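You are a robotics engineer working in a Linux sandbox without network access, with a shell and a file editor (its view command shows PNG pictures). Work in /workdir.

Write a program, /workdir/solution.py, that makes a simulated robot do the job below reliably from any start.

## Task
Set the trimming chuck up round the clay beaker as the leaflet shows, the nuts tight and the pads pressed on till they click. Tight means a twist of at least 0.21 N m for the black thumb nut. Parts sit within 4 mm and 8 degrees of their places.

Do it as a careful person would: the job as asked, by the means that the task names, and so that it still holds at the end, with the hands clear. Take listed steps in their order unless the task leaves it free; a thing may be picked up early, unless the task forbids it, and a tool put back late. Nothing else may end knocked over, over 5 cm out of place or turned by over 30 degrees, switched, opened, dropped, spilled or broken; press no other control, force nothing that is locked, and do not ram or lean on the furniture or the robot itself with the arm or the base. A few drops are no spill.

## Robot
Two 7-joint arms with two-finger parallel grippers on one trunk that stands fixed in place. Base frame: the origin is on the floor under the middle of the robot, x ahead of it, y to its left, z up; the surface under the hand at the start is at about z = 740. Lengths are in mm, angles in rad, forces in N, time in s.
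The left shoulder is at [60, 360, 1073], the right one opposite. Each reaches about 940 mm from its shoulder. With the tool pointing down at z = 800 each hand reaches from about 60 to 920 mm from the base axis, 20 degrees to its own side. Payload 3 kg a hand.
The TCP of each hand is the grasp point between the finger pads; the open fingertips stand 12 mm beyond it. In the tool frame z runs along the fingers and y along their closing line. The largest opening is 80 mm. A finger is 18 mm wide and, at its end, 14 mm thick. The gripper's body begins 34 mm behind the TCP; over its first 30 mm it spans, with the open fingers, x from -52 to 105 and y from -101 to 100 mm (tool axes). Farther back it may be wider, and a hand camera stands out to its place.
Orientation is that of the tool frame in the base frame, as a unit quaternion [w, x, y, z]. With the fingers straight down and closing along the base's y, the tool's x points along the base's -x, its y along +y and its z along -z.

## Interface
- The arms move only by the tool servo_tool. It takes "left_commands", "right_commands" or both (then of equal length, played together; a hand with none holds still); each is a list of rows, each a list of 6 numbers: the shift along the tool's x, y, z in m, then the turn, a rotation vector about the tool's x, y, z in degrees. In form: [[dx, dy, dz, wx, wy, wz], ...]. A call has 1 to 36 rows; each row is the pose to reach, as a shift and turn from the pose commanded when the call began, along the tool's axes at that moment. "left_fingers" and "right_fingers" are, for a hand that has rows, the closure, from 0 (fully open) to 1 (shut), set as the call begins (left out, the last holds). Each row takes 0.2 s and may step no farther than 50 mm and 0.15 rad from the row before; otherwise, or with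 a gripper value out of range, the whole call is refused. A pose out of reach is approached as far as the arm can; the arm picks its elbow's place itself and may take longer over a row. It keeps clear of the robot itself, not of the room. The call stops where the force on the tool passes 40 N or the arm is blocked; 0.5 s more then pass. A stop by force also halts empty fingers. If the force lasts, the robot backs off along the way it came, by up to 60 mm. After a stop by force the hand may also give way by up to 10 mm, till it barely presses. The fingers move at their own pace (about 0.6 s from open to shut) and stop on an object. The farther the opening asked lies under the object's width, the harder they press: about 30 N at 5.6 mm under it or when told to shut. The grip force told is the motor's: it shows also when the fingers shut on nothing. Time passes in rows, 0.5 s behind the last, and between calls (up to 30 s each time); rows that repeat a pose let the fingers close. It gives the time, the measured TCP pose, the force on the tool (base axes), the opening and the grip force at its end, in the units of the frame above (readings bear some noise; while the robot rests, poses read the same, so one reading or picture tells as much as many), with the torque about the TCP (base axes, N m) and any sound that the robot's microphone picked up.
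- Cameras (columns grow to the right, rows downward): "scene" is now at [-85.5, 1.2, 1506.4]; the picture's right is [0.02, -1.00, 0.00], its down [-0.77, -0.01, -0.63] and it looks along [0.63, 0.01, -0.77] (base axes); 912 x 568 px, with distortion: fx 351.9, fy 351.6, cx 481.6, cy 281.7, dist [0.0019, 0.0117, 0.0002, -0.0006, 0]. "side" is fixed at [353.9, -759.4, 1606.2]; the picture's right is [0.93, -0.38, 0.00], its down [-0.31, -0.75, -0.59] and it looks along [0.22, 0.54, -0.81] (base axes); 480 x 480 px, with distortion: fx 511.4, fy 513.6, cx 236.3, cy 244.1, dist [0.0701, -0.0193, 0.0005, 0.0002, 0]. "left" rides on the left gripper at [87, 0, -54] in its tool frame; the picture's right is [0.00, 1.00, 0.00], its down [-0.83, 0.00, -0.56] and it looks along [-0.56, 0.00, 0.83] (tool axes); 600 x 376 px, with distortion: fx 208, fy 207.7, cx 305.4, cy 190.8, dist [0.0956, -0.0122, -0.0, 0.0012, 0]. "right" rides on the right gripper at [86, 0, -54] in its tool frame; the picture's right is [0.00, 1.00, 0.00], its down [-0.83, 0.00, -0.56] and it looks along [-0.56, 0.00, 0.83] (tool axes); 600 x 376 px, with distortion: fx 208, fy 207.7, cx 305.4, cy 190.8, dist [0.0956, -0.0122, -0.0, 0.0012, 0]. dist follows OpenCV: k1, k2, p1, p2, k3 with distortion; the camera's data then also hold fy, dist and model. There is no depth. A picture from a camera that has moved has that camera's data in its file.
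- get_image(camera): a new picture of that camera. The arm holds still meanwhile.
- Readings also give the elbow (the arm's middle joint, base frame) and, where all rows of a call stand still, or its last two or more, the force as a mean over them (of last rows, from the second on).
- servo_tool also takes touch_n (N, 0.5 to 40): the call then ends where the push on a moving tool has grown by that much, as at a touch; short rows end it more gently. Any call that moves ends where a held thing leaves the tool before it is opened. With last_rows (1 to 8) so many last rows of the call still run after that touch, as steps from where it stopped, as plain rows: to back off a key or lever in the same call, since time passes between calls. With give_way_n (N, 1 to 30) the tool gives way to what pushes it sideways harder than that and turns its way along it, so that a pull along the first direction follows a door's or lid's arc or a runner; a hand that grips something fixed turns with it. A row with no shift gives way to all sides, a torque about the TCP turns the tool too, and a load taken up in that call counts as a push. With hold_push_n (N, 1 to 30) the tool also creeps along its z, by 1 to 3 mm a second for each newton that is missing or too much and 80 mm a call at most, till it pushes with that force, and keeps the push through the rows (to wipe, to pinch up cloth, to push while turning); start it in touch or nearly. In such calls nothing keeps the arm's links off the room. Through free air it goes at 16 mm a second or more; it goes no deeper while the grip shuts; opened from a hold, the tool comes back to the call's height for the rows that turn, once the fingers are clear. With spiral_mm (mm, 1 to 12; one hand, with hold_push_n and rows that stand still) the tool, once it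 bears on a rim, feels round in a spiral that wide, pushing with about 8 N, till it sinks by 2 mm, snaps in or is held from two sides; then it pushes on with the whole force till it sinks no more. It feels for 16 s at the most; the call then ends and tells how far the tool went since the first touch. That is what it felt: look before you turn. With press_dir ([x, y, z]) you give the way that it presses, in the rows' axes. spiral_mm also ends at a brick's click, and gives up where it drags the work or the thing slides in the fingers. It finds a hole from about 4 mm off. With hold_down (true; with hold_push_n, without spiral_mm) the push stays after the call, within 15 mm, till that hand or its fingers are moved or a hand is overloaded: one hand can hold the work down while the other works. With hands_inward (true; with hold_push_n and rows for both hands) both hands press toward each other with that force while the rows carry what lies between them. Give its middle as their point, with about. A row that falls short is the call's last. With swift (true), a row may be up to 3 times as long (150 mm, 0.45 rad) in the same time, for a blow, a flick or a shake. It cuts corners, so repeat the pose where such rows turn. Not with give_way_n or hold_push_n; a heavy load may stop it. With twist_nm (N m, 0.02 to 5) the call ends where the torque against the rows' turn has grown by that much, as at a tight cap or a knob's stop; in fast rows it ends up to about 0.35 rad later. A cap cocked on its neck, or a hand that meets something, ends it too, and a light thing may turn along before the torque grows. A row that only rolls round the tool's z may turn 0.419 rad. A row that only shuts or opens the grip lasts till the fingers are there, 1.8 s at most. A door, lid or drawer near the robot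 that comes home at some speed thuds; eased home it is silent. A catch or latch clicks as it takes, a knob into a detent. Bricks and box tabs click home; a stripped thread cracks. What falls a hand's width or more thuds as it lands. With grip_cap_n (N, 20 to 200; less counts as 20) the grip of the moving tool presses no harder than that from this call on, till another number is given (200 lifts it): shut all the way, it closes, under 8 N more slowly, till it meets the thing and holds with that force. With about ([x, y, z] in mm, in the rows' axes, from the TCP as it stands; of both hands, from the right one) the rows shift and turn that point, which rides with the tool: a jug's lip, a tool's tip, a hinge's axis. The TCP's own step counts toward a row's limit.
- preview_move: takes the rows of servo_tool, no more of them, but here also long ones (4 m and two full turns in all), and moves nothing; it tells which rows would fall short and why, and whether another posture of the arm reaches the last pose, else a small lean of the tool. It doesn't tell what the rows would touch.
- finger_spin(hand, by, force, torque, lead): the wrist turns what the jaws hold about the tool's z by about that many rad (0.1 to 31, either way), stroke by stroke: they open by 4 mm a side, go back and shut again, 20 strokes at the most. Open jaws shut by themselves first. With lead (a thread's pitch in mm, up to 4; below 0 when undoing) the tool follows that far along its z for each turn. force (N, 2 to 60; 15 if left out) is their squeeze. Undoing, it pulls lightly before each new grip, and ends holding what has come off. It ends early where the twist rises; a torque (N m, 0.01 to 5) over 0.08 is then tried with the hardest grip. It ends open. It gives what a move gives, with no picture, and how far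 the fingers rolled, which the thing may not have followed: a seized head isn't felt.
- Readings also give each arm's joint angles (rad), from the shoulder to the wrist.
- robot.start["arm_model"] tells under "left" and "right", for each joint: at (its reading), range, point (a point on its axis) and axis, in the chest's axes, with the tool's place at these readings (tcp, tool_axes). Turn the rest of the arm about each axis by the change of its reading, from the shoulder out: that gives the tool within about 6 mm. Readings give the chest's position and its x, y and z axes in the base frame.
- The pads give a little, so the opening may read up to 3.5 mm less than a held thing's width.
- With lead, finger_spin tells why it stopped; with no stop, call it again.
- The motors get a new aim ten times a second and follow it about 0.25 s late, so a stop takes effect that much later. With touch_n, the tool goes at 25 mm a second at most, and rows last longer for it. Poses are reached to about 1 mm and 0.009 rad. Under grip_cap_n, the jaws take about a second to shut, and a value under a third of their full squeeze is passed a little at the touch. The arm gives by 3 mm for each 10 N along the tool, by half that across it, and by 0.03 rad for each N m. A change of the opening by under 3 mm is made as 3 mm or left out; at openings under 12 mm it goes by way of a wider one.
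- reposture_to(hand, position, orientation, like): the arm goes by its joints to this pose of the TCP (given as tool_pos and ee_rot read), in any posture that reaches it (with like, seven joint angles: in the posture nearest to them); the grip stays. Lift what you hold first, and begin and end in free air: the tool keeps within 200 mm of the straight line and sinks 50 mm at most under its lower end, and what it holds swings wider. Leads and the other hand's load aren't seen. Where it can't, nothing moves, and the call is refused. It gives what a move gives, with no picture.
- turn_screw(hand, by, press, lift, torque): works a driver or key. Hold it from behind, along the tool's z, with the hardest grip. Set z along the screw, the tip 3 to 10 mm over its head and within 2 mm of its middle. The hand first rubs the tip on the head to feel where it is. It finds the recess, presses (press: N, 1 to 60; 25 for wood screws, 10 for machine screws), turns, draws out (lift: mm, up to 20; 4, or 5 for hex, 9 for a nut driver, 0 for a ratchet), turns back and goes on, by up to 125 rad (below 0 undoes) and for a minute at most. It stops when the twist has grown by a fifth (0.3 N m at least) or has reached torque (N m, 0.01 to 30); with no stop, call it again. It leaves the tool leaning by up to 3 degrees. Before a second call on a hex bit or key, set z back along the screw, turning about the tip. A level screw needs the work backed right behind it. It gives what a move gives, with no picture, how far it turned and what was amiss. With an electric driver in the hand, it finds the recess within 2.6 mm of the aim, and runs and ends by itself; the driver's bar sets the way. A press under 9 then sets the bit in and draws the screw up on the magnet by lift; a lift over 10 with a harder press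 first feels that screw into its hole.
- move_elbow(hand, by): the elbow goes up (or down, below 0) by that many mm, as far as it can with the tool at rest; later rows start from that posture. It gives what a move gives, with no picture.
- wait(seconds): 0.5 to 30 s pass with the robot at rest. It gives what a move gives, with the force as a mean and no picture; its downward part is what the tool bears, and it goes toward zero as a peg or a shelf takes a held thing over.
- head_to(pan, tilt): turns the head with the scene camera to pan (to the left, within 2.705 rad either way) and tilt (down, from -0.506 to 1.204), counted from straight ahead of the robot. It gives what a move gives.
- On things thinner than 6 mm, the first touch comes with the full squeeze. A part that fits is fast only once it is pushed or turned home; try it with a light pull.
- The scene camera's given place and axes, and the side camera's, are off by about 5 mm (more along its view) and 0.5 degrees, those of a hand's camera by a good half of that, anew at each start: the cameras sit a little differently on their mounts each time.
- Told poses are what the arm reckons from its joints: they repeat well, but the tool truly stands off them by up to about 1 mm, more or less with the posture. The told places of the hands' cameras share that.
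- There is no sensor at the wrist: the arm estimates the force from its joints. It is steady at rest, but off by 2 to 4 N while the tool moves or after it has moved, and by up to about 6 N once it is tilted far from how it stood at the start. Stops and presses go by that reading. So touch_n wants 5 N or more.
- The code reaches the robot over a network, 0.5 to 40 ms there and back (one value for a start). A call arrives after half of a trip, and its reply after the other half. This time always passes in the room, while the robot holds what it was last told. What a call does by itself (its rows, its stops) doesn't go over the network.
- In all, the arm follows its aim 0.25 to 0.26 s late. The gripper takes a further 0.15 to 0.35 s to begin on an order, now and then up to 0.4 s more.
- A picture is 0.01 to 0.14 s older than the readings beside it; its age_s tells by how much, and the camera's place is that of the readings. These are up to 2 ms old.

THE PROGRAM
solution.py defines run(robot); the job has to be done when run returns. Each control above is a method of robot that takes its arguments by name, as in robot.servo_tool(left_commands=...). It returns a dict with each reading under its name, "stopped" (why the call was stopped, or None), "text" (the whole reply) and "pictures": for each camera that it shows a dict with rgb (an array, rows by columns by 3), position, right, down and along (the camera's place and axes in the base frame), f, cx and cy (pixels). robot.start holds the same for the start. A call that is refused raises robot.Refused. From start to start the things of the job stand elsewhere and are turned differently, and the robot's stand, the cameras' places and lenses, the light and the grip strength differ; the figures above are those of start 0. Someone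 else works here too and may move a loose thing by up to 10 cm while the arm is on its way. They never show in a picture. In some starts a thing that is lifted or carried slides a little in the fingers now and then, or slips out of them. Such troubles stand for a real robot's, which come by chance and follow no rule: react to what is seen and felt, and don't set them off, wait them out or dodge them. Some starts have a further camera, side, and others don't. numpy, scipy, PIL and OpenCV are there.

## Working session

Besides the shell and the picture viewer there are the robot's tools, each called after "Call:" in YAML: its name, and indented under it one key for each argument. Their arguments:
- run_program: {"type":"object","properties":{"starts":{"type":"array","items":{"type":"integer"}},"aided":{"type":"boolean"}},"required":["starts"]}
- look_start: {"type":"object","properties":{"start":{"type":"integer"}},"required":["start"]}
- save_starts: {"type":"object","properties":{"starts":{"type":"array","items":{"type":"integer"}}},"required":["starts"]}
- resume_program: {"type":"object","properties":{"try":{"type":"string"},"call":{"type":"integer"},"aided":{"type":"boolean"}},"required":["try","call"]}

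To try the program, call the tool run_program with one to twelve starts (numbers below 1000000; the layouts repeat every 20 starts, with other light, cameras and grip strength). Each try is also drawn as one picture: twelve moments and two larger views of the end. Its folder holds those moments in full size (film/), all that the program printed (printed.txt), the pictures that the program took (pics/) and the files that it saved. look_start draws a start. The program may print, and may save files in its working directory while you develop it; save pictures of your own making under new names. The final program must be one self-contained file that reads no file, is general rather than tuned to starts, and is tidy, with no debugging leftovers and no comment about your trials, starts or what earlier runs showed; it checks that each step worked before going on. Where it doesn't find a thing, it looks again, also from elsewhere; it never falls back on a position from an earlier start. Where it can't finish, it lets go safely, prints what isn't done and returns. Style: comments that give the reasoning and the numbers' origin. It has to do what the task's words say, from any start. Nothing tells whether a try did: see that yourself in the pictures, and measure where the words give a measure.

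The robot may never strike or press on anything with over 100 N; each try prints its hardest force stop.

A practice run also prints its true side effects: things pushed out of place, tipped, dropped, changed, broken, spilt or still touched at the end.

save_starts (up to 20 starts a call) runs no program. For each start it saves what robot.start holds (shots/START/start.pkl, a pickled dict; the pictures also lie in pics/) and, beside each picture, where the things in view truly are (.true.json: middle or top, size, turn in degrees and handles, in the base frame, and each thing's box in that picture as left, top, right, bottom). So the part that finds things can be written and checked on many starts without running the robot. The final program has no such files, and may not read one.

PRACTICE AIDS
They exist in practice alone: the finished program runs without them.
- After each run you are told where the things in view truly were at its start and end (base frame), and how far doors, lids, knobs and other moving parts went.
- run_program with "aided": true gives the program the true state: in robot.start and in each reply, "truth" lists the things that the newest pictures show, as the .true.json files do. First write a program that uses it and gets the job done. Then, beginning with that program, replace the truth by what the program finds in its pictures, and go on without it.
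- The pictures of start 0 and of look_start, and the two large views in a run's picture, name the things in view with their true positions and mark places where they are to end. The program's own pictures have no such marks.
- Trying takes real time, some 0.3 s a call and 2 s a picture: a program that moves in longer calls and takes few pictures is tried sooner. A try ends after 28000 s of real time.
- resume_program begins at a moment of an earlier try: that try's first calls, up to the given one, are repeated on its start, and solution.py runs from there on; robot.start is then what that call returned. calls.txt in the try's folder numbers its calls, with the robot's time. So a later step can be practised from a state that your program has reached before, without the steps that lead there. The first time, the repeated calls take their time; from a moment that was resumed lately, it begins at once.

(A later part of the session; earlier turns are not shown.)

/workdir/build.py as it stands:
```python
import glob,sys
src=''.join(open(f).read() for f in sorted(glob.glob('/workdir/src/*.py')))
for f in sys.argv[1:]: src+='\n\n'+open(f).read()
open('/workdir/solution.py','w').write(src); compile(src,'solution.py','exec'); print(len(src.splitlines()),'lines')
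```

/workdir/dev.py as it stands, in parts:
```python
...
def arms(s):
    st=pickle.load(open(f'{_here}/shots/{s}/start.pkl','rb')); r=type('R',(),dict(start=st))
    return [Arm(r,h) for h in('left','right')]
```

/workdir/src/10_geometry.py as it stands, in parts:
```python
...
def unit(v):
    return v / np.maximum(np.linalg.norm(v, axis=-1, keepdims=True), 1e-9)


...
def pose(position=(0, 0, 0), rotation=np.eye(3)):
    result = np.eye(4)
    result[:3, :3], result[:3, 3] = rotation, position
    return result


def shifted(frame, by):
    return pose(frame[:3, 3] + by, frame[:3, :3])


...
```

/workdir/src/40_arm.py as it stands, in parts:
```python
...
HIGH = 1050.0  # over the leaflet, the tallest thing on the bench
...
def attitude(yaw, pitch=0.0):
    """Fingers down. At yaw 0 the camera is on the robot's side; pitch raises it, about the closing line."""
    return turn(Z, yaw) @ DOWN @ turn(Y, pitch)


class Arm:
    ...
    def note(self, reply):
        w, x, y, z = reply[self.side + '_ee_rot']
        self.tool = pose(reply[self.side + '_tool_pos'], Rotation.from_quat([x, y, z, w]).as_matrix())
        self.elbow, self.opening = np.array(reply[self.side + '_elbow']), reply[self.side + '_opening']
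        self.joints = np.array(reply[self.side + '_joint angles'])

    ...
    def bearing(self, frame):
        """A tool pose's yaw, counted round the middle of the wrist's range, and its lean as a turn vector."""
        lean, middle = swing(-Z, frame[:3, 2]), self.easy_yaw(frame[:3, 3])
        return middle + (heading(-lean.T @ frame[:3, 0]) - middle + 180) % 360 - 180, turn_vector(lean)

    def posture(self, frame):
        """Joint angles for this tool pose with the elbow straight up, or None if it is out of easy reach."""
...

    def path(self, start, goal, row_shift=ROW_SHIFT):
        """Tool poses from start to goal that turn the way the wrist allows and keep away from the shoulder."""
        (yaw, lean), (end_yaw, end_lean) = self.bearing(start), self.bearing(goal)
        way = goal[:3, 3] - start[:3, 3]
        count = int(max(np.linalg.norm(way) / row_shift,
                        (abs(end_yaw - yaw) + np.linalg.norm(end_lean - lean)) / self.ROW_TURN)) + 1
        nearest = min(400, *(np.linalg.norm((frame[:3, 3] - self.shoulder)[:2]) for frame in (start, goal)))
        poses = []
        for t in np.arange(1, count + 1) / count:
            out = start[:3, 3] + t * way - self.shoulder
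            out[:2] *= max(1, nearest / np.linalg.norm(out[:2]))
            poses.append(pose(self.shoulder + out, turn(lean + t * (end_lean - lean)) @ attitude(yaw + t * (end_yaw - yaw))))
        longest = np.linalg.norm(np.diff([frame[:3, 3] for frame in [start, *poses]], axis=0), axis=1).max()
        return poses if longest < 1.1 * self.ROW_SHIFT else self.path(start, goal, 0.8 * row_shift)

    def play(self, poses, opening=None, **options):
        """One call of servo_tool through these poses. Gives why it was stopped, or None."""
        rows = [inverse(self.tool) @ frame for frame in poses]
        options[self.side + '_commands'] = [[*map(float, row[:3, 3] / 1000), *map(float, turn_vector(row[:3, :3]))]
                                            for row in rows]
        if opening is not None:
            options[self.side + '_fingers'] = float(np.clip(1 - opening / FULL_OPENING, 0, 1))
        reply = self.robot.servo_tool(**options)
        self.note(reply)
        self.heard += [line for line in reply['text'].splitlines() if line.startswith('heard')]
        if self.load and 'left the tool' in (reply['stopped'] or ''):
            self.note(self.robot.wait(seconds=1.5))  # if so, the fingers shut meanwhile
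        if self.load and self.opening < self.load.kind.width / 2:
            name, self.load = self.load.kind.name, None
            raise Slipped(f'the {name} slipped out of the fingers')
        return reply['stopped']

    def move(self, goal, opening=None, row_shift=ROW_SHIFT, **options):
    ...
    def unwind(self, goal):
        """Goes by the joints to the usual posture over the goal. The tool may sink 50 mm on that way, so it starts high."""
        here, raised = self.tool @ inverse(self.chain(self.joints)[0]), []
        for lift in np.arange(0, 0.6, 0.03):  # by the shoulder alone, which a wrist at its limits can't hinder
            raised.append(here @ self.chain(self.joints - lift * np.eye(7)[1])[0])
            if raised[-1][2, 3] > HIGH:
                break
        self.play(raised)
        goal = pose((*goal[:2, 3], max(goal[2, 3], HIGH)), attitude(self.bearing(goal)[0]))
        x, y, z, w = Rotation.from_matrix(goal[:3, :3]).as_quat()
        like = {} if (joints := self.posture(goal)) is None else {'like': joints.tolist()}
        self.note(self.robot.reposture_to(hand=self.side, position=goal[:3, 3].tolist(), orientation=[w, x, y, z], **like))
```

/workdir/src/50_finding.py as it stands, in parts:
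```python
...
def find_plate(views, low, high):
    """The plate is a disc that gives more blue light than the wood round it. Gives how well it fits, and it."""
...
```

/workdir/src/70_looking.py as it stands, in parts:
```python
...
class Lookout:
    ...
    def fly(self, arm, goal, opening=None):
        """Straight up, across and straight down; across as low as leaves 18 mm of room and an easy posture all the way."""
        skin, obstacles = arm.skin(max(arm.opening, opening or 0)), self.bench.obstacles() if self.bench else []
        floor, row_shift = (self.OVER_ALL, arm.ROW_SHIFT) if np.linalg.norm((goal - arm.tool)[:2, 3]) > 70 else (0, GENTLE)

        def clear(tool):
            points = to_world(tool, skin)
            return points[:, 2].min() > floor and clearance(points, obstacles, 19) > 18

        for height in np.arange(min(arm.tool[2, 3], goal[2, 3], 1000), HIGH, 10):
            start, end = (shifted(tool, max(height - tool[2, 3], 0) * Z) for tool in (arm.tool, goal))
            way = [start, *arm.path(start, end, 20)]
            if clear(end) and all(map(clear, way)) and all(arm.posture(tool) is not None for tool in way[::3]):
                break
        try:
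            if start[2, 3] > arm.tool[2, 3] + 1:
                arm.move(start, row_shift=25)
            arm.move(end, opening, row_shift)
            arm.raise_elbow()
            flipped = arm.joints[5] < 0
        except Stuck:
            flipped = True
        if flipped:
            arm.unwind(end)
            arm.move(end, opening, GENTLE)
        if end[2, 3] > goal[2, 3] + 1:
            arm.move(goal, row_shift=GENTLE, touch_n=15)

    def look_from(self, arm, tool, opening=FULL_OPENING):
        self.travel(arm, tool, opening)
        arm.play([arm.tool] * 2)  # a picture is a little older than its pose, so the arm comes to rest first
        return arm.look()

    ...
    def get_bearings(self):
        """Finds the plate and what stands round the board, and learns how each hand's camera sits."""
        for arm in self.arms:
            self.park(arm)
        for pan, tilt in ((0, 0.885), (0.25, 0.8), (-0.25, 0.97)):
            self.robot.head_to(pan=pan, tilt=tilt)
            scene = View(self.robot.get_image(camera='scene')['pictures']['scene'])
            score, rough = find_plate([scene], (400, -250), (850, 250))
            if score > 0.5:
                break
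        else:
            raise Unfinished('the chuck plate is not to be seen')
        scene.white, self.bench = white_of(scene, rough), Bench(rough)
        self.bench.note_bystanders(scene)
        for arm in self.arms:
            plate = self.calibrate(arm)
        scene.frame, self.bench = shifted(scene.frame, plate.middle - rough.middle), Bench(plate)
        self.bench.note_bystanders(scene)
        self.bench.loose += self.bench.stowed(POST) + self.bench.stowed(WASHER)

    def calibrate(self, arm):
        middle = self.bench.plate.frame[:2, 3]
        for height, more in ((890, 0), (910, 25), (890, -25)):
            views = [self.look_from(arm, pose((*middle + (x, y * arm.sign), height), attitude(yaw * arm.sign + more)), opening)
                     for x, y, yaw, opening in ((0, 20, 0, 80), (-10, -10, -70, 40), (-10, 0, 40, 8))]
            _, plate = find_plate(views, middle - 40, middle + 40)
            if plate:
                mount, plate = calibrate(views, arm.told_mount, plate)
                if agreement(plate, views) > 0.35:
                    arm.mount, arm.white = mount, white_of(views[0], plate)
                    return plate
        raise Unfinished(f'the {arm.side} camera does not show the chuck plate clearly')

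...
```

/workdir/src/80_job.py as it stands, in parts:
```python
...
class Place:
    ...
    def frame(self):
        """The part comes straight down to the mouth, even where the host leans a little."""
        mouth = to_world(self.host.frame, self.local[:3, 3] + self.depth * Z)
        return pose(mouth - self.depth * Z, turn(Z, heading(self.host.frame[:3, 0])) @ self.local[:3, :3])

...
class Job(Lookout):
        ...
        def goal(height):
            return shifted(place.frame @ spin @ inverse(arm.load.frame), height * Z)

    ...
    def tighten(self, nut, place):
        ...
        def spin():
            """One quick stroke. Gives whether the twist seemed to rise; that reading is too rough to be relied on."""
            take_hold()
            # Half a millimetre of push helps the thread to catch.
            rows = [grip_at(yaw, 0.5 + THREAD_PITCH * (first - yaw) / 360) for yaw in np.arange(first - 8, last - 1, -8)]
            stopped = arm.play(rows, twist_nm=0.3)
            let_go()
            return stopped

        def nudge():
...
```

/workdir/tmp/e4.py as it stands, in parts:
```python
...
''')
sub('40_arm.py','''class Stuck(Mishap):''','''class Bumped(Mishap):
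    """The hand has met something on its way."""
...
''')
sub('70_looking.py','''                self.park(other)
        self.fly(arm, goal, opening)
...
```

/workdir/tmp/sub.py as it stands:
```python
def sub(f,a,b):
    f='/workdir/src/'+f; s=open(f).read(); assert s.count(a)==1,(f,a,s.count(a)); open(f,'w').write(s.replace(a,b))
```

```bash
cd /workdir; cut -c1-330 runs/031_start87/log.txt; cut -c1-300 runs/031_start87/calls.txt | head -20
```

```text
   1 . servo l 11 t3 [ 380.4  580.6 1049.6] F [ 1.6 -0.4 -0.5] Tz0.07 w80.0 y-0.00  
   2 . servo r 10 t5 [ 379.1 -579.9 1049.6] F [ 0.4 -0.1 -0.4] Tz0.08 w80.0 y-0.11  
   4 . pic 1 scene
   4 > calibrate left
   5  . servo l 19 t13 [734.9 -56.7 887.3] F [ 1.7 -0.1  0.8] Tz0.08 w80.0 y0.11 {'left_fingers': 0.0} 
   6  . servo l 2 t14 [734.1 -57.  887.5] F [ 2.  -0.1 -0.6] Tz0.09 w80.0 y0.11  
   7  . pic 2 left
   8  . servo l 7 t16 [ 732.8  -57.  1012.5] F [ 1.3 -0.8  0.4] Tz0.13 w80.0 y0.11  ['left hand out of reach, approached as far as the arm can: row 6 (row 6: the arm is stretched; short by 12.0 mm and 0.0 rad)']
   9  . servo l 2 t17 [ 731.3  -56.  1019.9] F [0.3 0.1 0.4] Tz0.10 w80.0 y0.00  ['left hand out of reach, approached as far as the arm can: row 1 (row 1: the arm is stretched; short by 9.0 mm and 0.0 rad)']
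  10  . servo l 2 t18 [ 731.2  -54.4 1026.8] F [ 2.3  0.3 -0.6] Tz0.09 w80.0 y0.11  ['left hand out of reach, approached as far as the arm can: row 1 (row 1: the arm is stretched; short by 7.0 mm and 0.0 rad)']
  11  . servo l 1 t19 [ 730.4  -54.7 1029.5] F [ 1.2  0.7 -0.2] Tz0.11 w80.0 y0.11  ['left hand out of reach, approached as far as the arm can: row 1 (row 1: the arm is stretched; short by 19.0 mm and 0.0 rad)']
  12  . servo l 1 t20 [ 730.1  -54.9 1031.2] F [1.5 0.3 0.6] Tz0.08 w80.0 y0.11  ['left hand out of reach, approached as far as the arm can: row 1 (row 1: the arm is stretched; short by 16.0 mm and 0.0 rad)']
  13  . servo l 1 t20 [ 730.2  -54.8 1034.1] F [ 2.1 -0.2 -2.6] Tz-0.02 w80.0 y0.11  ['left hand out of reach, approached as far as the arm can: row 1 (row 1: the arm is stretched; short by 14.0 mm and 0.0 rad)']
  14  . servo l 2 t22 [ 730.3  -54.5 1057.6] F [1.1 1.  0.5] Tz0.07 w80.0 y0.10  
  15  !! Refused('it found no way there; nothing moved')
  16 . servo l 19 t28 [ 382.4  580.1 1050.1] F [ 1.1 -0.4 -0.7] Tz0.11 w80.0 y-0.00  
1 2.8 s servo_tool
2 5.3 s servo_tool
3 6.5 s head_to
4 6.5 s get_image
5 13.3 s servo_tool
6 14.3 s servo_tool
7 14.3 s get_image
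8 16.4 s servo_tool
9 17.3 s servo_tool
10 18.0 s servo_tool
11 18.8 s servo_tool
12 19.5 s servo_tool
13 20.3 s servo_tool
14 21.7 s servo_tool
15 27.6 s servo_tool
```

```bash
cd /workdir; ./py rep.py 031 | cut -c1-220 | head -70
```

```text
== runs/031_start62
  239 left cork mat lean 5 b 5 chuck plate [-0.1  1.4  0.3  0.  -0.1  0.6] a0.35
  347 left jaw lean 5 b 5 spiral ['the left tool went since the first touch: [1.0, 1.2, -19.2]', 'stopped in row 18 (left hand): it sank and bears again,
  368 right washer lean 0 b 0 chuck plate [-1.2 -1.2 -1.2 -0.   0.   0.2] a0.63
  460 right thumb nut lean 0 b 0 chuck plate [ 1.7  1.7  0.7  0.  -0.  -0.7] a0.65
  716 right thumb nut lean 5 b 5 chuck plate [-0.8 -2.1 -0.1 -0.  -0.   0.3] a0.59
  733 right thumb nut lean 5 b 5 chuck plate [ 0.5  2.  -0.5 -0.  -0.   0.6] a0.63
  1129 left pad lean 0 b 0 chuck plate [ 0.6  1.5  1.3  0.   0.  -0. ] a0.70 post [ 0.8  0.9  1.3  0.1  0.5 -0. ] a0.63
  nuts -S--SS----S-S-S@804.4 ---------S----S@804.9 -------------S@803.0 snap 25 20 25 | insp  mat0.42 post0.57 | conf | elbow 7
== runs/031_start64
  nuts -------------S@804.0 ------S------S@804.4 ------S-------S@804.3 snap 14 20 20 | insp | conf | elbow 1
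== runs/031_start70
  310 left jaw lean 5 b 5 spiral ['the left tool went since the first touch: [-0.3, 1.7, -19.3]', 'stopped in row 18 (left hand): it sank and bears again
  605 right thumb nut lean 0 b 0 hold [ 0.1  0.   2.5 -0.   0.5  0. ] a0.12
  1085 left beaker lean 60 b 30 hold [-0.4  0.2 -0.2 -0.1 -0.9  0.1] a0.14
  nuts ------S---S--S@804.1 -------S-----S@804.3 -------------S@804.0 snap 20 25 14 | insp post0.58 | conf | elbow 3
== runs/031_start74
  248 left jaw lean 0 b 0 hold [-1.1 -0.   0.4  0.  -0.5  0.2] a0.15
  275 left jaw lean 5 b 5 hold [-0.8 -0.1  0.5  0.1 -0.4  0.1] a0.08
  nuts -S--S--S---S-S-S@803.0 -------------S@804.7 ------SS-----S@803.9 snap 14 14 14 | insp | conf | elbow 6
== runs/031_start75
  315 left jaw lean 9 b 0 spiral ['the left tool went since the first touch: [-0.3, 0.5, -19.1]', 'stopped in row 28 (left hand): it sank and bears again
  nuts -------------S@804.1 -------------S@803.5 -------------S@804.2 snap 20 20 14 | insp post0.58 | conf | elbow 8
== runs/031_start76
  333 left jaw lean 30 b 30 !! Mishap('the jaw is not plainly in its place')
  594 right thumb nut lean 20 b 0 hold [-0.4 -0.2 -0.9 -0.  -0.4  0. ] a0.18
  nuts -----------S-S@803.9 S--SS---------SS@804.5 --S-----------S@803.2 snap 20 14 20 | insp post0.58 | conf | elbow 7
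== runs/031_start78
  293 left jaw lean 0 b 0 spiral ['the left tool went since the first touch: [-0.8, 1.2, -19.1]', 'stopped in row 27 (left hand): it sank and bears again
  310 left jaw lean 15 b 5 . servo l 18 t511 [518.6 327.4 889.1] F [-0.6 -0.1 -0.7] Tz-0.30 w0.0 y27.23  ['stopped in row 11 (left hand): the held thing left the tool; the commanded pose is now the measured one']
  311 left jaw lean 15 b 5 !! Slipped('the jaw slipped out of the fingers')
  906 right post lean 0 b 0 . servo r 5 t1584 [ 655.  -114.1  834.6] F [-0.3  1.3 -0.6] Tz0.10 w0.0 y0.46  ['stopped in row 5 (right hand): the held thing left the tool; the commanded pose is now the measured one']
  907 right post lean 0 b 0 !! Slipped('the post slipped out of the fingers')
  1036 right pad lean 5 b 5 hold [ 0.7  0.   2.6  0.   1.1 -0. ] a0.10
  1132 left beaker lean 0 b 0 . servo l 5 t1923 [520.8 364.6 925.8] F [-2.2 -0.6 -1.2] Tz-0.30 w45.6 y75.05  ['stopped in row 4 (left hand): the held thing left the tool; the commanded pose is now the measured one']
  1133 left beaker lean 0 b 0 !! Slipped('the beaker slipped out of the fingers')
  nuts ------S------S@804.1 -------------S@804.2 --S-----------S@804.3 snap 20 20 14 | insp post0.55 | conf | elbow 10
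== runs/031_start79
  nuts -------------S@804.0 -------------S@804.1 -------------S@804.2 snap 20 14 14 | insp | conf | elbow 7
== runs/031_start80
  249 right cone lean 0 b 0 hold [-0.9  0.  -0.5 -0.1  0.1  0. ] a0.21
  1229 left beaker lean 60 b 30 hold [-0.7  0.2 -0.6 -0.4  0.5  0.2] a0.35
  nuts -------SS----SS@803.6 --S--S-S----S-S@803.7 -------------S@803.3 snap 20 20 20 | insp | conf | elbow 8
== runs/031_start87
  15  !! Refused('it found no way there; nothing moved')
  nuts snap | insp | conf | elbow 0
== runs/031_start88
  847 right post lean 0 b 0 . servo r 5 t1467 [ 703.  -169.5  834.1] F [-1.5  1.8  1. ] Tz0.16 w0.0 y-44.92  ['stopped in row 5 (right hand): the held thing left the tool; the commanded pose is now the measured one']
  848 right post lean 0 b 0 !! Slipped('the post slipped out of the fingers')
  1039 right pad lean 51 b 40 chuck plate [-2.4  0.8  0.1  0.   0.   0.2] a0.82 post [-1.4  0.7  0.   0.5  0.1  0.2] a0.49
  1042 right pad lean 51 b 40 hold [ 0.6  0.  -0.5  0.   3.7 -0. ] a0.13
  1080 left beaker lean 59 b 30 chuck plate [ 2.  -0.8 -0.1 -0.  -0.  -0.7] a0.56
  nuts -------------S@803.6 --------S-----S@803.4 -------------S@804.0 snap 20 14 14 | insp | conf | elbow 5
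== runs/031_start93
  342 left jaw lean 25 b 20 !! Stuck('the arm did not get there')
  373 left jaw lean 30 b 30 . servo l 6 t608 [ 564.9 -160.8  810.5] F [-0.1 -0.8  0.1] Tz-0.04 w36.3 y-119.69  ['stopped in row 2 (left hand): the held thing left the tool; the commanded pose is now the measured one']
  373 left jaw lean 30 b 30 !! Bumped('stopped in row 2 (left hand): the held thing left the tool; the commanded pose is now the measured one')
  373 left jaw lean 30 b 30 !! Bumped('stopped in row 2 (left hand): the held thing left the tool; the commanded pose is now the measured one')
  373 left jaw lean 30 b 30 !! Bumped('stopped in row 2 (left hand): the held thing left the tool; the commanded pose is now the measured one')
  nuts -------------S@804.0 ---S-----S----S@803.0 -----S-------S@804.6 snap 14 20 14 | insp nner0.41 post0.59 | conf | elbow 5
```

View /workdir/runs/031_start87/film.png

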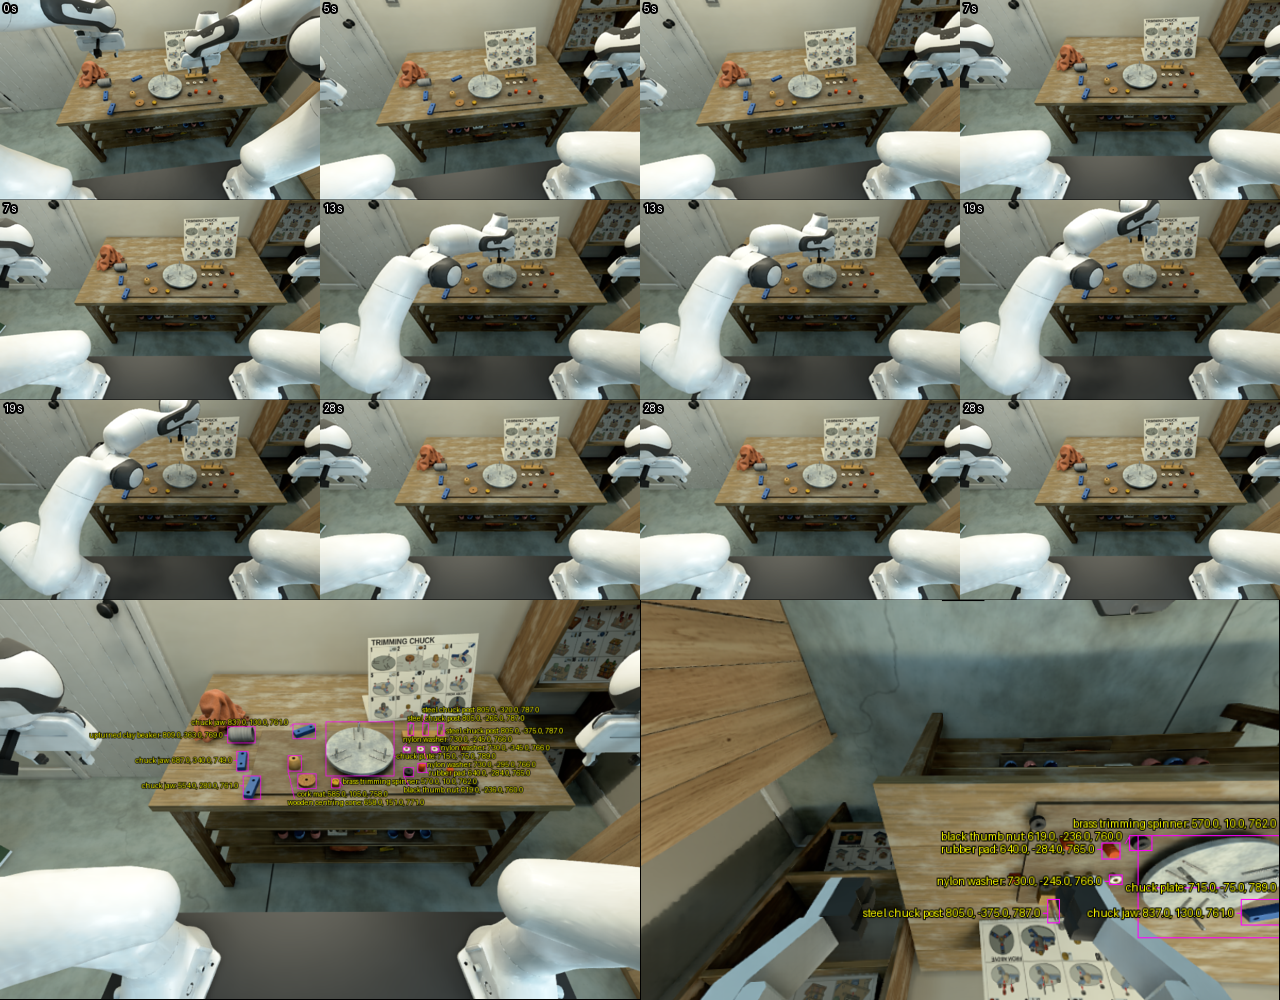

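```bash
cd /workdir; sh lg 031_start93 325 400 all | cut -c1-250
```

```text
 325   . servo l 6 t524 [ 765.4  111.5 1050. ] F [-1.8 -0.6  0.7] Tz0.04 w40.2 y-66.17 {'left_fingers': 0.5} ['left hand out of reach, approached as far as the arm can: row 6 (row 6: the arm
 326   . servo l 1 t525 [ 765.   112.3 1049.7] F [ 0.2 -1.   0.6] Tz0.11 w40.2 y-66.05 {'left_fingers': 0.5} ['left hand out of reach, approached as far as the arm can: row 1 (row 1: the arm
 327   . servo l 1 t526 [ 765.8  112.5 1049.4] F [-1.3 -1.6  0.1] Tz0.10 w40.2 y-66.07 {'left_fingers': 0.5} ['left hand out of reach, approached as far as the arm can: row 1 (row 1: the arm
 328   . servo l 1 t527 [ 765.7  112.5 1049.4] F [-1.5 -1.6  0.1] Tz0.11 w40.2 y-66.07 {'left_fingers': 0.5} ['left hand out of reach, approached as far as the arm can: row 1 (row 1: the arm
 329   . servo l 1 t527 [ 766.2  114.1 1049.1] F [ 0.1 -2.   0.8] Tz-0.03 w40.2 y-66.07 {'left_fingers': 0.5} ['left hand out of reach, approached as far as the arm can: row 1 (row 1: the ar
 330   . servo l 1 t528 [ 766.1  114.1 1049. ] F [ 0.  -1.7  0.7] Tz-0.02 w40.2 y-66.07 {'left_fingers': 0.5} ['left hand out of reach, approached as far as the arm can: row 1 (row 1: the ar
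 331   . servo l 2 t529 [ 766.5  114.2 1070.8] F [-2.  -1.   0.8] Tz0.13 w40.2 y-66.46  
 332   . repos l 0 t531 [ 776.9  119.  1050.6] F [-0.2 -1.5  1.3] Tz0.04 w40.2 y-64.68 {'hand': 'left', 'position': [776.6960533889239, 118.91696880381525, 1050.0], 'orientation': [np.float6
 333   . servo l 4 t532 [ 775.5  119.9 1048.8] F [-1.1 -0.1  0.7] Tz0.01 w40.2 y-65.92 {'left_fingers': 0.5} ['left hand out of reach, approached as far as the arm can: row 4 (row 4: the arm
 334   . servo l 1 t533 [ 775.2  119.7 1048.9] F [0.2 0.  0.6] Tz-0.01 w40.2 y-65.51 {'left_fingers': 0.5} ['left hand out of reach, approached as far as the arm can: row 1 (row 1: the arm i
 335   . servo l 1 t534 [ 773.7  119.7 1048.2] F [-1.1  0.2  1.5] Tz-0.09 w40.2 y-65.56 {'left_fingers': 0.5} ['left hand out of reach, approached as far as the arm can: row 1 (row 1: the ar
 336   . servo l 1 t534 [ 773.9  119.9 1048.4] F [-0.8 -1.6  0.5] Tz0.10 w40.2 y-65.82 {'left_fingers': 0.5} ['left hand out of reach, approached as far as the arm can: row 1 (row 1: the arm
 337   . servo l 1 t535 [ 773.1  121.1 1048. ] F [-0.6 -1.8  0.5] Tz-0.14 w40.2 y-65.87 {'left_fingers': 0.5} ['left hand out of reach, approached as far as the arm can: row 1 (row 1: the ar
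 338   . servo l 1 t536 [ 772.   120.7 1048. ] F [-0.6 -2.3 -0.1] Tz0.04 w40.2 y-65.86 {'left_fingers': 0.5} ['left hand out of reach, approached as far as the arm can: row 1 (row 1: the arm
 339   . servo l 1 t536 [ 772.1  120.8 1048.2] F [-0.5 -2.3  0.1] Tz0.04 w40.2 y-65.86 {'left_fingers': 0.5} 
 340   . servo l 5 t538 [ 771.1  121.8 1053.2] F [-1.4  0.8  2.3] Tz-0.01 w40.2 y-65.87  ['left hand out of reach, approached as far as the arm can: row 2 (row 2: the arm is stretched; short
 341   . servo l 5 t539 [ 769.3  122.5 1062.9] F [-0.3 -0.1  0.3] Tz-0.21 w40.2 y-65.87  ['left hand out of reach, approached as far as the arm can: row 3 (row 3: the arm is stretched; short
 342   . servo l 3 t540 [ 767.8  122.5 1067.8] F [-0.8 -2.  -0.7] Tz-0.03 w40.2 y-65.87  ['left hand out of reach, approached as far as the arm can: row 2 (row 2: the arm is stretched; short
 342   !! Stuck('the arm did not get there')
 342  !! Stuck('the arm did not get there')
 342 > take_stock
 342  > inspect jaw[760.1 113.9 758.8] t25
 343   . servo l 4 t542 [ 759.7  114.5 1042.6] F [1.  0.4 0.9] Tz-0.10 w80.1 y-59.75 {'left_fingers': 0.0} 
 344   . servo l 17 t550 [759.8 113.7 842.2] F [0.8 0.2 2.2] Tz-0.01 w80.1 y-59.85 {'touch_n': 15} 
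 345   . servo l 2 t551 [759.8 113.6 842.5] F [1.1 0.2 2.2] Tz-0.02 w80.1 y-59.85  
 347   . servo l 12 t554 [760.3 114.5 842.5] F [-0.3 -1.4  2.7] Tz-0.05 w80.1 y-150.34 {'left_fingers': 0.0} 
 348   . servo l 2 t555 [760.1 114.4 842.4] F [-0.2 -1.5  2.3] Tz-0.09 w80.1 y-150.09  
 349   = 0.80 jaw[760.1 113.8 758.9] t24
 349  = True
 349 > move_toward jaw@[ 579.9 -136.7  782.3]
 349  > take left jaw at [760.1 113.8 758.9] cost 10.8 lean 30 b 30 open 40.000000000000014 to [ 579.9 -136.7  782.3]
 350   . servo l 18 t562 [762.6 127.2 822.5] F [ 0.2 -0.6  2.9] Tz-0.06 w39.9 y-23.75 {'left_fingers': 0.5} 
 351   . servo l 18 t567 [765.6 143.7 801.4] F [-0.4  0.3  1.6] Tz-0.02 w39.9 y-260.14 {'left_fingers': 0.5} 
 352   . servo l 2 t568 [765.5 143.4 800.8] F [ 0.  -0.5  1.4] Tz-0.15 w39.9 y-246.82 {'left_fingers': 0.5} 
 353   . servo l 2 t568 [765.8 143.7 801. ] F [-0.4 -0.6  1.2] Tz-0.06 w39.9 y-246.93  
 354   last look 0.84 jaw[760.1 113.8 759.2] t24
 355   . servo l 2 t570 [764.6 143.1 794.5] F [-0.4  1.7  0.6] Tz-0.03 w39.9 y-247.44  
 356   . servo l 5 t571 [755.7 139.4 774.9] F [-0.4  0.   1.8] Tz0.08 w39.9 y-246.92 {'touch_n': 9} 
 357   . servo l 2 t572 [755.8 140.6 775. ] F [-1.2 -0.9  1. ] Tz0.03 w39.9 y-246.89  
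 358   . servo l 1 t573 [755.8 140.6 774.7] F [-0.9 -1.7  2.2] Tz-0.08 w27.6 y-246.78 {'grip_cap_n': 200, 'left_fingers': 1.0} 
 359   . servo l 5 t574 [755.9 140.2 800.8] F [-0.7  1.6  0.8] Tz-0.22 w27.6 y-246.85  
 359  > put left jaw@[ 579.9 -136.7  782.3] 
 360   . servo l 10 t578 [ 755.   140.1 1040.6] F [-1.5 -0.2  0.9] Tz-0.08 w27.6 y-247.06  
 361   . servo l 18 t582 [ 665.3   -3.3 1041.4] F [ 0.3 -1.3  0.1] Tz-0.15 w27.6 y5.03  
 362   . servo l 18 t586 [ 575.7 -145.8 1040.7] F [2.  0.3 1.3] Tz0.08 w27.6 y-108.17  
 363   . servo l 2 t587 [ 565.9 -161.6 1040.2] F [ 0.9 -0.4  0.9] Tz0.08 w27.6 y-119.57  
 364   . servo l 15 t595 [ 565.4 -162.   863. ] F [ 1.5 -0.7  1. ] Tz0.00 w27.6 y-119.66 {'touch_n': 15} 
 365   . servo l 1 t596 [ 565.4 -162.   863.2] F [ 1.6 -0.8  0.8] Tz0.00 w27.6 y-119.70  
 366   chuck plate [ 0.5 -0.1 -0.  -0.  -0.  -0.2] a0.68
 366   hold [ 0.5  0.2 -0.6 -0.1  0.1  0.2] a0.80 
 367   . servo l 3 t597 [ 565.3 -162.1  849.9] F [ 1.2 -0.4  1.1] Tz0.19 w27.6 y-119.70 {'touch_n': 12} 
 368   . servo l 1 t598 [ 565.3 -162.1  850.2] F [ 1.1 -0.4  1.2] Tz0.18 w27.6 y-119.70  
 369   chuck plate [ 0.   0.4  0.1 -0.  -0.   0. ] a0.64
 369   hold [ 0.  -0.  -0.  -0.   0.1  0.1] a0.80 
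 370   . servo l 2 t599 [ 566.3 -161.4  848.5] F [0.7 0.9 1. ] Tz-0.11 w27.6 y-119.64  
 371   . servo l 30 t606 [ 565.8 -161.1  803. ] F [0.2 1.1 6.2] Tz0.06 w27.6 y-119.69 {'hold_push_n': 7} 
 372   . servo l 1 t607 [ 565.4 -160.8  801.8] F [ 3.8 -0.7  0.8] Tz-0.03 w37.2 y-119.64 {'left_fingers': 0.55} 
 373   . servo l 6 t608 [ 564.9 -160.8  810.5] F [-0.1 -0.8  0.1] Tz-0.04 w36.3 y-119.69  ['stopped in row 2 (left hand): the held thing left the tool; the commanded pose is now the measured
 373   !! Bumped('stopped in row 2 (left hand): the held thing left the tool; the commanded pose is now the measured one')
 373  !! Bumped('stopped in row 2 (left hand): the held thing left the tool; the commanded pose is now the measured one')
 374 . servo l 4 t609 [ 565.1 -160.3  831. ] F [ 3.9 -0.3  1.3] Tz0.11 w36.3 y-119.69  
 374 > take_stock
 375  . servo l 3 t611 [ 565.1 -160.3  880.5] F [1.2 1.4 0.7] Tz-0.05 w36.3 y-119.63  
 376  . servo l 8 t613 [625.8 -75.8 927.3] F [-1.   1.3 -0.6] Tz-0.13 w79.8 y-90.16 {'left_fingers': 0.0} 
 377  . servo l 2 t614 [625.7 -76.  927.1] F [-1.3  1.6 -0.5] Tz-0.13 w79.8 y-90.32  
 378  chuck plate [-0.6  0.1 -0.4  0.1 -0.  -0.1] a0.58
 379  . servo l 14 t617 [537.9  44.1 948.7] F [ 0.7 -0.9  0.4] Tz0.03 w79.8 y0.25 {'left_fingers': 0.0} 
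 380  . servo l 2 t618 [538.1  44.1 948.5] F [ 0.5 -0.5  0.5] Tz0.03 w79.8 y0.02  
 382  . servo l 6 t620 [669.  225.7 947.1] F [ 0.9  0.7 -0.1] Tz0.14 w79.8 y0.06 {'left_fingers': 0.0} 
 383  . servo l 2 t621 [668.6 225.5 946.6] F [ 1.2 -0.2 -0.5] Tz0.15 w79.8 y0.02  
 385  . servo l 4 t623 [539.8 305.  948.9] F [-1.   1.1 -0.4] Tz-0.02 w79.8 y0.02 {'left_fingers': 0.0} 
 386  . servo l 2 t625 [539.8 305.  948.9] F [-1.1  1.2 -0.4] Tz-0.04 w79.8 y0.02  
 388  . servo l 9 t627 [ 380.6  580.9 1049.6] F [-0.5  1.3 -0.4] Tz-0.24 w79.8 y-0.46  
 389  . servo r 15 t631 [626.3 -76.  923.8] F [-2.  -1.1  1. ] Tz-0.05 w79.8 y-269.84 {'right_fingers': 0.0} 
 390  . servo r 2 t632 [626.2 -76.4 924.1] F [-1.6 -0.3  0.6] Tz-0.04 w79.8 y89.84  
 391  chuck plate [ 0.  -1.1  0.  -0.  -0.  -0.2] a0.63
 392  . servo r 14 t635 [ 536.1 -193.2  952.2] F [-0.3  0.7  0.2] Tz-0.06 w79.8 y-0.09 {'right_fingers': 0.0} 
 393  . servo r 2 t636 [ 536.4 -193.   952. ] F [-0.4  0.3  0.1] Tz-0.08 w79.8 y0.13  
 395  . servo r 6 t638 [ 665.6 -373.6  951.5] F [0.1 0.4 0.8] Tz-0.04 w79.8 y0.23 {'right_fingers': 0.0} 
 396  . servo r 2 t639 [ 665.8 -373.4  951.9] F [0.2 0.5 0.4] Tz-0.07 w79.8 y0.13  
 398  . servo r 4 t641 [ 537.5 -451.2  952.4] F [-0.6 -0.4 -0.1] Tz-0.05 w79.8 y-0.23 {'right_fingers': 0.0} 
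 399  . servo r 2 t642 [ 536.4 -452.4  952.2] F [0.1 0.5 0.9] Tz-0.10 w79.8 y-0.23  
 400  > inspect jaw[ 580.  -136.4  789.8] t0
```

```bash
cd /workdir; head -30 src/10_geometry.py; cat > tmp/e1.py <<'EOF'
from sub import sub
sub('70_looking.py',"""        for height in np.arange(min(arm.tool[2, 3], goal[2, 3], 1000), HIGH, 10):
            start, end = (shifted(tool, max(height - tool[2, 3], 0) * Z) for tool in (arm.tool, goal))
            way = [start, *arm.path(start, end, 20)]
            if clear(end) and all(map(clear, way)) and all(arm.posture(tool) is not None for tool in way[::3]):
                break
        try:
""","""        def ends(height):
            return [shifted(tool, max(height - tool[2, 3], 0) * Z) for tool in (arm.tool, goal)]

        best = np.inf, HIGH  # the share of the way that is awkward for the arm, and its height
        for height in np.arange(min(arm.tool[2, 3], goal[2, 3], 1000), HIGH, 10):
            start, end = ends(height)
            way = [start, *arm.path(start, end, 20)]
            if best[0] and clear(end) and all(map(clear, way)):
                best = min(best, (np.mean([arm.posture(tool) is None for tool in way[::3]]), height))
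        start, end = ends(best[1])
        try:
""")
sub('70_looking.py','''across as low as leaves 18 mm of room and an easy posture all the way."""''','''across as low as leaves 18 mm of room and, if it can be, an easy posture."""''')
sub('70_looking.py',"""        for arm in self.arms:
            plate = self.calibrate(arm)
""","""        for arm in self.arms:
            plate = self.bench.plate = self.calibrate(arm)
""")
sub('70_looking.py',"""            views = [self.look_from(arm, pose((*middle + (x, y * arm.sign), height), attitude(yaw * arm.sign + more)), opening)
                     for x, y, yaw, opening in ((0, 20, 0, 80), (-10, -10, -70, 40), (-10, 0, 40, 8))]
            _, plate = find_plate(views, middle - 40, middle + 40)
""","""            tools = [arm.drawn_in(pose((*middle + (x, y * arm.sign), height), attitude(yaw * arm.sign + more)))
                     for x, y, yaw in ((0, 20, 0), (-10, -10, -70), (-10, 0, 40))]
            try:
                views = [self.look_from(arm, tool, opening) for tool, opening in zip(tools, (80, 40, 8))]
            except (Mishap, self.robot.Refused):
                continue
            _, plate = find_plate(views, middle - 60, middle + 60)
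""")
sub('40_arm.py','''    def path(self, start, goal''','''    def drawn_in(self, frame):
        """The tool pose, drawn toward the shoulder as far as it takes to be in easy reach."""
        inward = unit((self.shoulder - frame[:3, 3]) * (1, 1, 0))
        poses = (shifted(frame, way * inward) for way in range(0, 150, 10))
        return next((tool for tool in poses if self.posture(tool) is not None), frame)

    def path(self, start, goal''')
sub('40_arm.py',"""        goal = pose((*goal[:2, 3], max(goal[2, 3], HIGH)), attitude(self.bearing(goal)[0]))
""","""        goal = self.drawn_in(pose((*goal[:2, 3], max(goal[2, 3], HIGH)), attitude(self.bearing(goal)[0])))
""")
sub('40_arm.py',"""        if self.load and 'left the tool' in (reply['stopped'] or ''):
            self.note(self.robot.wait(seconds=1.5))  # if so, the fingers shut meanwhile
""","""        stopped = reply['stopped']
        if stopped and 'left the tool' in stopped:
            self.note(self.robot.wait(seconds=1.5))  # if a part has really gone, the fingers shut meanwhile
            stopped = None
""")
sub('40_arm.py',"""        return reply['stopped']
""","""        return stopped
""")
EOF
./py tmp/e1.py; cat t_plan.py | head -30
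```

```text
import collections
import functools
import itertools

import cv2
import numpy as np
from scipy import linalg, ndimage, spatial, stats
from scipy.spatial.transform import Rotation

# ----------------------------------------------------------------------------
# Geometry. Lengths are in mm, angles in degrees; a pose is a 4 x 4 matrix.
# ----------------------------------------------------------------------------

X, Y, Z = np.eye(3)


def unit(v):
    return v / np.maximum(np.linalg.norm(v, axis=-1, keepdims=True), 1e-9)


def turn(axis, degrees=1.0):
    """Rotation matrix about the axis by its length times the angle."""
    return Rotation.from_rotvec(np.radians(degrees) * np.asarray(axis, float)).as_matrix()


def turn_vector(matrix):
    return np.degrees(Rotation.from_matrix(matrix).as_rotvec())


def angle(a, b):
from t_find import *
KW={w:k for k,w in WORD.items()}
def cached(s):
    c=pickle.load(open(f'data/bench{s}.pkl','rb')); B=Bench(Body(PLATE,c['plate']))
    for n,x in c['by']:
        if n=='leaflet': B.bystanders.append(Body(LEAFLET,x))
        else: h=Heap.__new__(Heap); h.__dict__=x; B.bystanders.append(Body(Shape(h),np.eye(4)))
    B.loose=[Body(KW[w].shape,f,KW[w]) for w,f in c['loose']]
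    return B
def desc(p): return f'{p.arm.side[0]}{p.cost:.0f}' + (f'(b{angle((inverse(p.part.frame)@p.pick)[:3,2],-Z):.0f},l{angle(p.pick[:3,2],-Z):.0f})' if angle(p.pick[:3,2],-Z)>4 or angle((inverse(p.part.frame)@p.pick)[:3,2],-Z)>4 else '')
if __name__=='__main__':
  for s in map(int,sys.argv[1:]):
    B=cached(s); A=arms(s); out=''
    P=B.plate.frame; t0=time.time()
    st=lambda r,z:[P@S@pose((r,0,SEAT+z)) for S in STATIONS]
    for k,fs in((MAT,st(0,0)[:1]),(CONE,st(0,12)[:1]),(JAW,st(71.8,0)),(WASHER,st(94.3,18)),(NUT,st(94.3,29)),(POST,st(42.7,0)),(PAD,st(42.7,54)),(BEAKER,st(0,12)[:1]),(SPINNER,st(0,94)[:1])):
        out+=' '+WORD[k][:3]+':'
        for f in fs:
            for tries in range(4):
                parts=[b for b in B.loose if b.kind is k]
                ps=[p for b in parts if (p:=plan_fitting(B,A,b,f))]
                if ps: break
                p=next(plans_to_prepare(B,A,parts,f),None)
                if not p: break
                out+='['+WORD[p.part.kind]+' '+desc(p)+f' to {(p.frame[:3,3]-P[:3,3]).round()} t{angle(p.frame[:3,2],Z):.0f}]'; p.part.frame=outcome(B,p).frame
            if not ps: out+='FAIL,'; b=parts[0]; print(s,WORD[k],b.middle-P[:3,3],b.axis)
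            else: p=min(ps,key=lambda p:p.cost); out+=desc(p)+','; b=p.part
            B.loose.remove(b); b.frame=f; B.fitted.append(b)
            if k is NUT:
                b.frame=shifted(f,-7*Z); r=plan_strokes(B,A,b,b.frame[:3,3]); out+=f'<{r[0].side[0]}{r[1]},{r[2]-r[3]:.0f}>' if r else '<NONE>'
```

```bash
cd /workdir; cat > tmp/c1.py <<'EOF'
from t_plan import *
A=arms(7)
for mid in [(515,0),(615,75),(715,-75),(715,75),(740,-90),(760,90)]:
    o=''
    for arm in A:
        for height, more in ((890, 0), (910, 25), (890, -25)):
            for x, y, yaw in ((0, 20, 0), (-10, -10, -70), (-10, 0, 40)):
                t=pose((mid[0]+x,mid[1]+y*arm.sign,height), attitude(yaw * arm.sign + more)); d=arm.drawn_in(t)
                o+=f'{np.linalg.norm(d-t):.0f}'+('!' if arm.posture(d) is None else '')+' '
            o+='| '
    print(mid,o)
EOF
./py tmp/c1.py; sh lg 031_start76 322 345 all | cut -c1-200
```

```text
(515, 0) 0 0 0 | 0 0 0 | 0 0 0 | 0 0 0 | 0 0 0 | 0 0 0 | 
(615, 75) 0 0 0 | 0 0 0 | 0 0 0 | 0 0 0 | 0 0 0 | 0 0 0 | 
(715, -75) 0 0 0 | 0 0 0 | 0 0 0 | 0 0 0 | 0 0 0 | 0 0 0 | 
(715, 75) 0 0 0 | 0 0 0 | 0 0 0 | 0 0 0 | 0 0 0 | 0 0 0 | 
(740, -90) 20 20 20 | 20 20 20 | 20 20 20 | 0 0 0 | 0 0 0 | 0 0 0 | 
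(760, 90) 0 0 0 | 0 0 0 | 0 0 0 | 30 40 30 | 30 40 40 | 30 40 30 | 
 322   . servo l 6 t524 [529.8 -13.2 830.2] F [1.7 1.3 1.2] Tz0.09 w36.4 y-239.81  
 322  > confirm left jaw@[529.3 -12.3 782.2]
 323   . servo l 2 t525 [529.8 -13.2 830.2] F [1.6 1.4 1.2] Tz0.08 w53.3 y-239.81 {'left_fingers': 0.34} 
 324   chuck plate [-0.4  0.6  0.3  0.   0.   0. ] a0.70
 324   > inspect jaw[528.9 -11.7 791.3] t0 jaw[528.9 -11.7 794.8] t0 jaw[528.9 -11.7 798.3] t0 jaw[528.9 -11.7 801.8] t0 jaw[528.9 -11.7 805.3] t0 jaw[528.9 -11.7 808.8] t0 jaw[528.9 -11.7 8
 325    . servo l 3 t527 [529.7 -13.1 880.5] F [0.4 2.3 0.8] Tz0.10 w53.3 y-239.81  
 326    . servo l 18 t532 [529.6 -11.8 880.2] F [-0.4  0.4 -0.2] Tz0.04 w80.1 y-119.72 {'left_fingers': 0.0} 
 327    . servo l 9 t534 [528.8 -11.4 880.4] F [ 0.9  1.9 -0.6] Tz0.09 w80.1 y-59.59 {'left_fingers': 0.0} 
 328    . servo l 1 t534 [528.8 -11.9 875.2] F [-0.3  0.3  0.2] Tz0.06 w80.1 y-60.16 {'touch_n': 15} 
 329    . servo l 2 t536 [528.8 -11.7 875.1] F [-0.2  0.3  0.1] Tz0.05 w80.1 y-60.16  
 331    . servo l 12 t538 [529.3 -11.5 875. ] F [ 0.   0.1 -0.4] Tz-0.01 w80.1 y-150.20 {'left_fingers': 0.0} 
 332    . servo l 2 t539 [529.1 -11.8 875. ] F [-0.5  0.5 -0.8] Tz-0.01 w80.1 y-149.98  
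 333    = 0.91 jaw[530.2 -12.8 790.7] t0 0.00@783 0.00@786 0.00@790 0.00@793
 333   !! Mishap('the jaw is not plainly in its place')
 333  !! Mishap('the jaw is not plainly in its place')
 333 > take_stock
 333  = True
 333 > move_toward jaw@[528.9 -11.7 782.5]
 333  = jaw[530.2 -12.8 790.7] t0
 333 > move_toward washer@[659.1 -74.1 800.7]
 333  > take right washer at [ 580.5 -245.   765.7] cost 1.3 lean 0 b 0 open 36.0 to [659.1 -74.1 800.7]
 334   . servo l 18 t552 [ 396.   554.2 1041.3] F [-0.3  1.  -1.1] Tz-0.02 w80.1 y-8.02  
 335   . servo l 2 t554 [ 380.1  579.1 1050.9] F [ 0.7  0.5 -0.3] Tz-0.10 w80.1 y0.00  
 336   . servo r 11 t557 [ 581.6 -246.5  871.5] F [-0.1  0.3 -0.4] Tz-0.19 w35.9 y0.00 {'right_fingers': 0.55} 
 337   . servo r 7 t562 [ 580.7 -244.6  791.1] F [ 1.1 -0.6 -0.1] Tz0.13 w35.9 y-0.00 {'touch_n': 15} 
 338   . servo r 2 t562 [ 580.7 -244.6  791. ] F [ 1.1 -0.6 -0.1] Tz0.13 w35.9 y-0.00  
 339   last look 0.76 washer[ 580.9 -245.   765.7] t0
 340   . servo r 2 t564 [ 581.1 -244.5  784.9] F [0.4 0.  0.2] Tz0.13 w35.9 y-0.00  
 341   . servo r 3 t565 [ 580.9 -245.1  774.7] F [-0.5  1.  -0.2] Tz0.30 w35.9 y-0.00 {'touch_n': 9} 
 342   . servo r 2 t566 [ 580.8 -245.   774.7] F [-0.7  0.4 -0.1] Tz0.14 w35.9 y-0.00  
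 343   . servo r 1 t566 [ 580.8 -245.   774.7] F [-0.8  0.4 -0.1] Tz0.14 w22.9 y-0.00 {'grip_cap_n': 200, 'right_fingers': 1.0} 
 344   . servo r 5 t568 [ 580.9 -244.9  800.5] F [ 0.4 -0.3 -0.8] Tz-0.17 w22.9 y-0.00  
 344  > put right washer@[659.1 -74.1 800.7] 
 345   . servo r 4 t569 [ 580.5 -245.2  880.9] F [-0.5  0.5  0. ] Tz-0.07 w22.9 y-0.00  
```

```bash
cd /workdir; cat slip.py; ./py build.py dbg.py slip.py; rm -rf keep/src15; cp -r src keep/src15
```

```text
# ---- development only: lets parts go at random points of their way, to practise the recovery
_P=0.3
def _put(self,arm,place,spin=np.eye(4),f=Job.put):
    rng=_ST.setdefault('rng',np.random.default_rng(int(abs(self.robot.start['left_tool_pos'][0])*10)+int(self.robot.start['pictures']['left']['rgb'].sum())))
    _ST['slip']=None
    if rng.random()<{POST:1.3,PAD:0.9}.get(arm.load.kind,0.6)*_P and not _ST.get('just'):
        _ST['slip']=dict(at=(place.frame@spin@inverse(arm.load.frame))[:2,3],d=rng.choice([3,rng.uniform(10,100),rng.uniform(10,150),rng.uniform(100,300),1000]),late=rng.random()<.5)
    _ST['just']=bool(_ST['slip'])
    try: return f(self,arm,place,spin)
    finally: _ST['slip']=None
Job.put=_put
def _play(self,poses,opening=None,f=Arm.play,**o):
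    s=_ST.get('slip')
    if self.load and s:
        idx=[i for i,p in enumerate(poses) if np.linalg.norm(p[:2,3]-s['at'])<s['d']]
        if idx and s['d']==3 and s['late']: s['late']=False
        elif idx:
            k=len(poses)-1 if s['d']==3 or idx[0]==0 else max(idx[0]-2,0)
            if k: f(self,poses[:k])
            kind=self.load.kind; self.load=None; log('INJECT',kind.name,f"d{s['d']:.0f}",self.tool[:3,3])
            f(self,poses[k:k+4],kind.width+8); self.robot.wait(seconds=1.0); f(self,[self.tool],0); raise Slipped('injected '+kind.name)
    return f(self,poses,opening,**o)
Arm.play=_play
2287 lines
```

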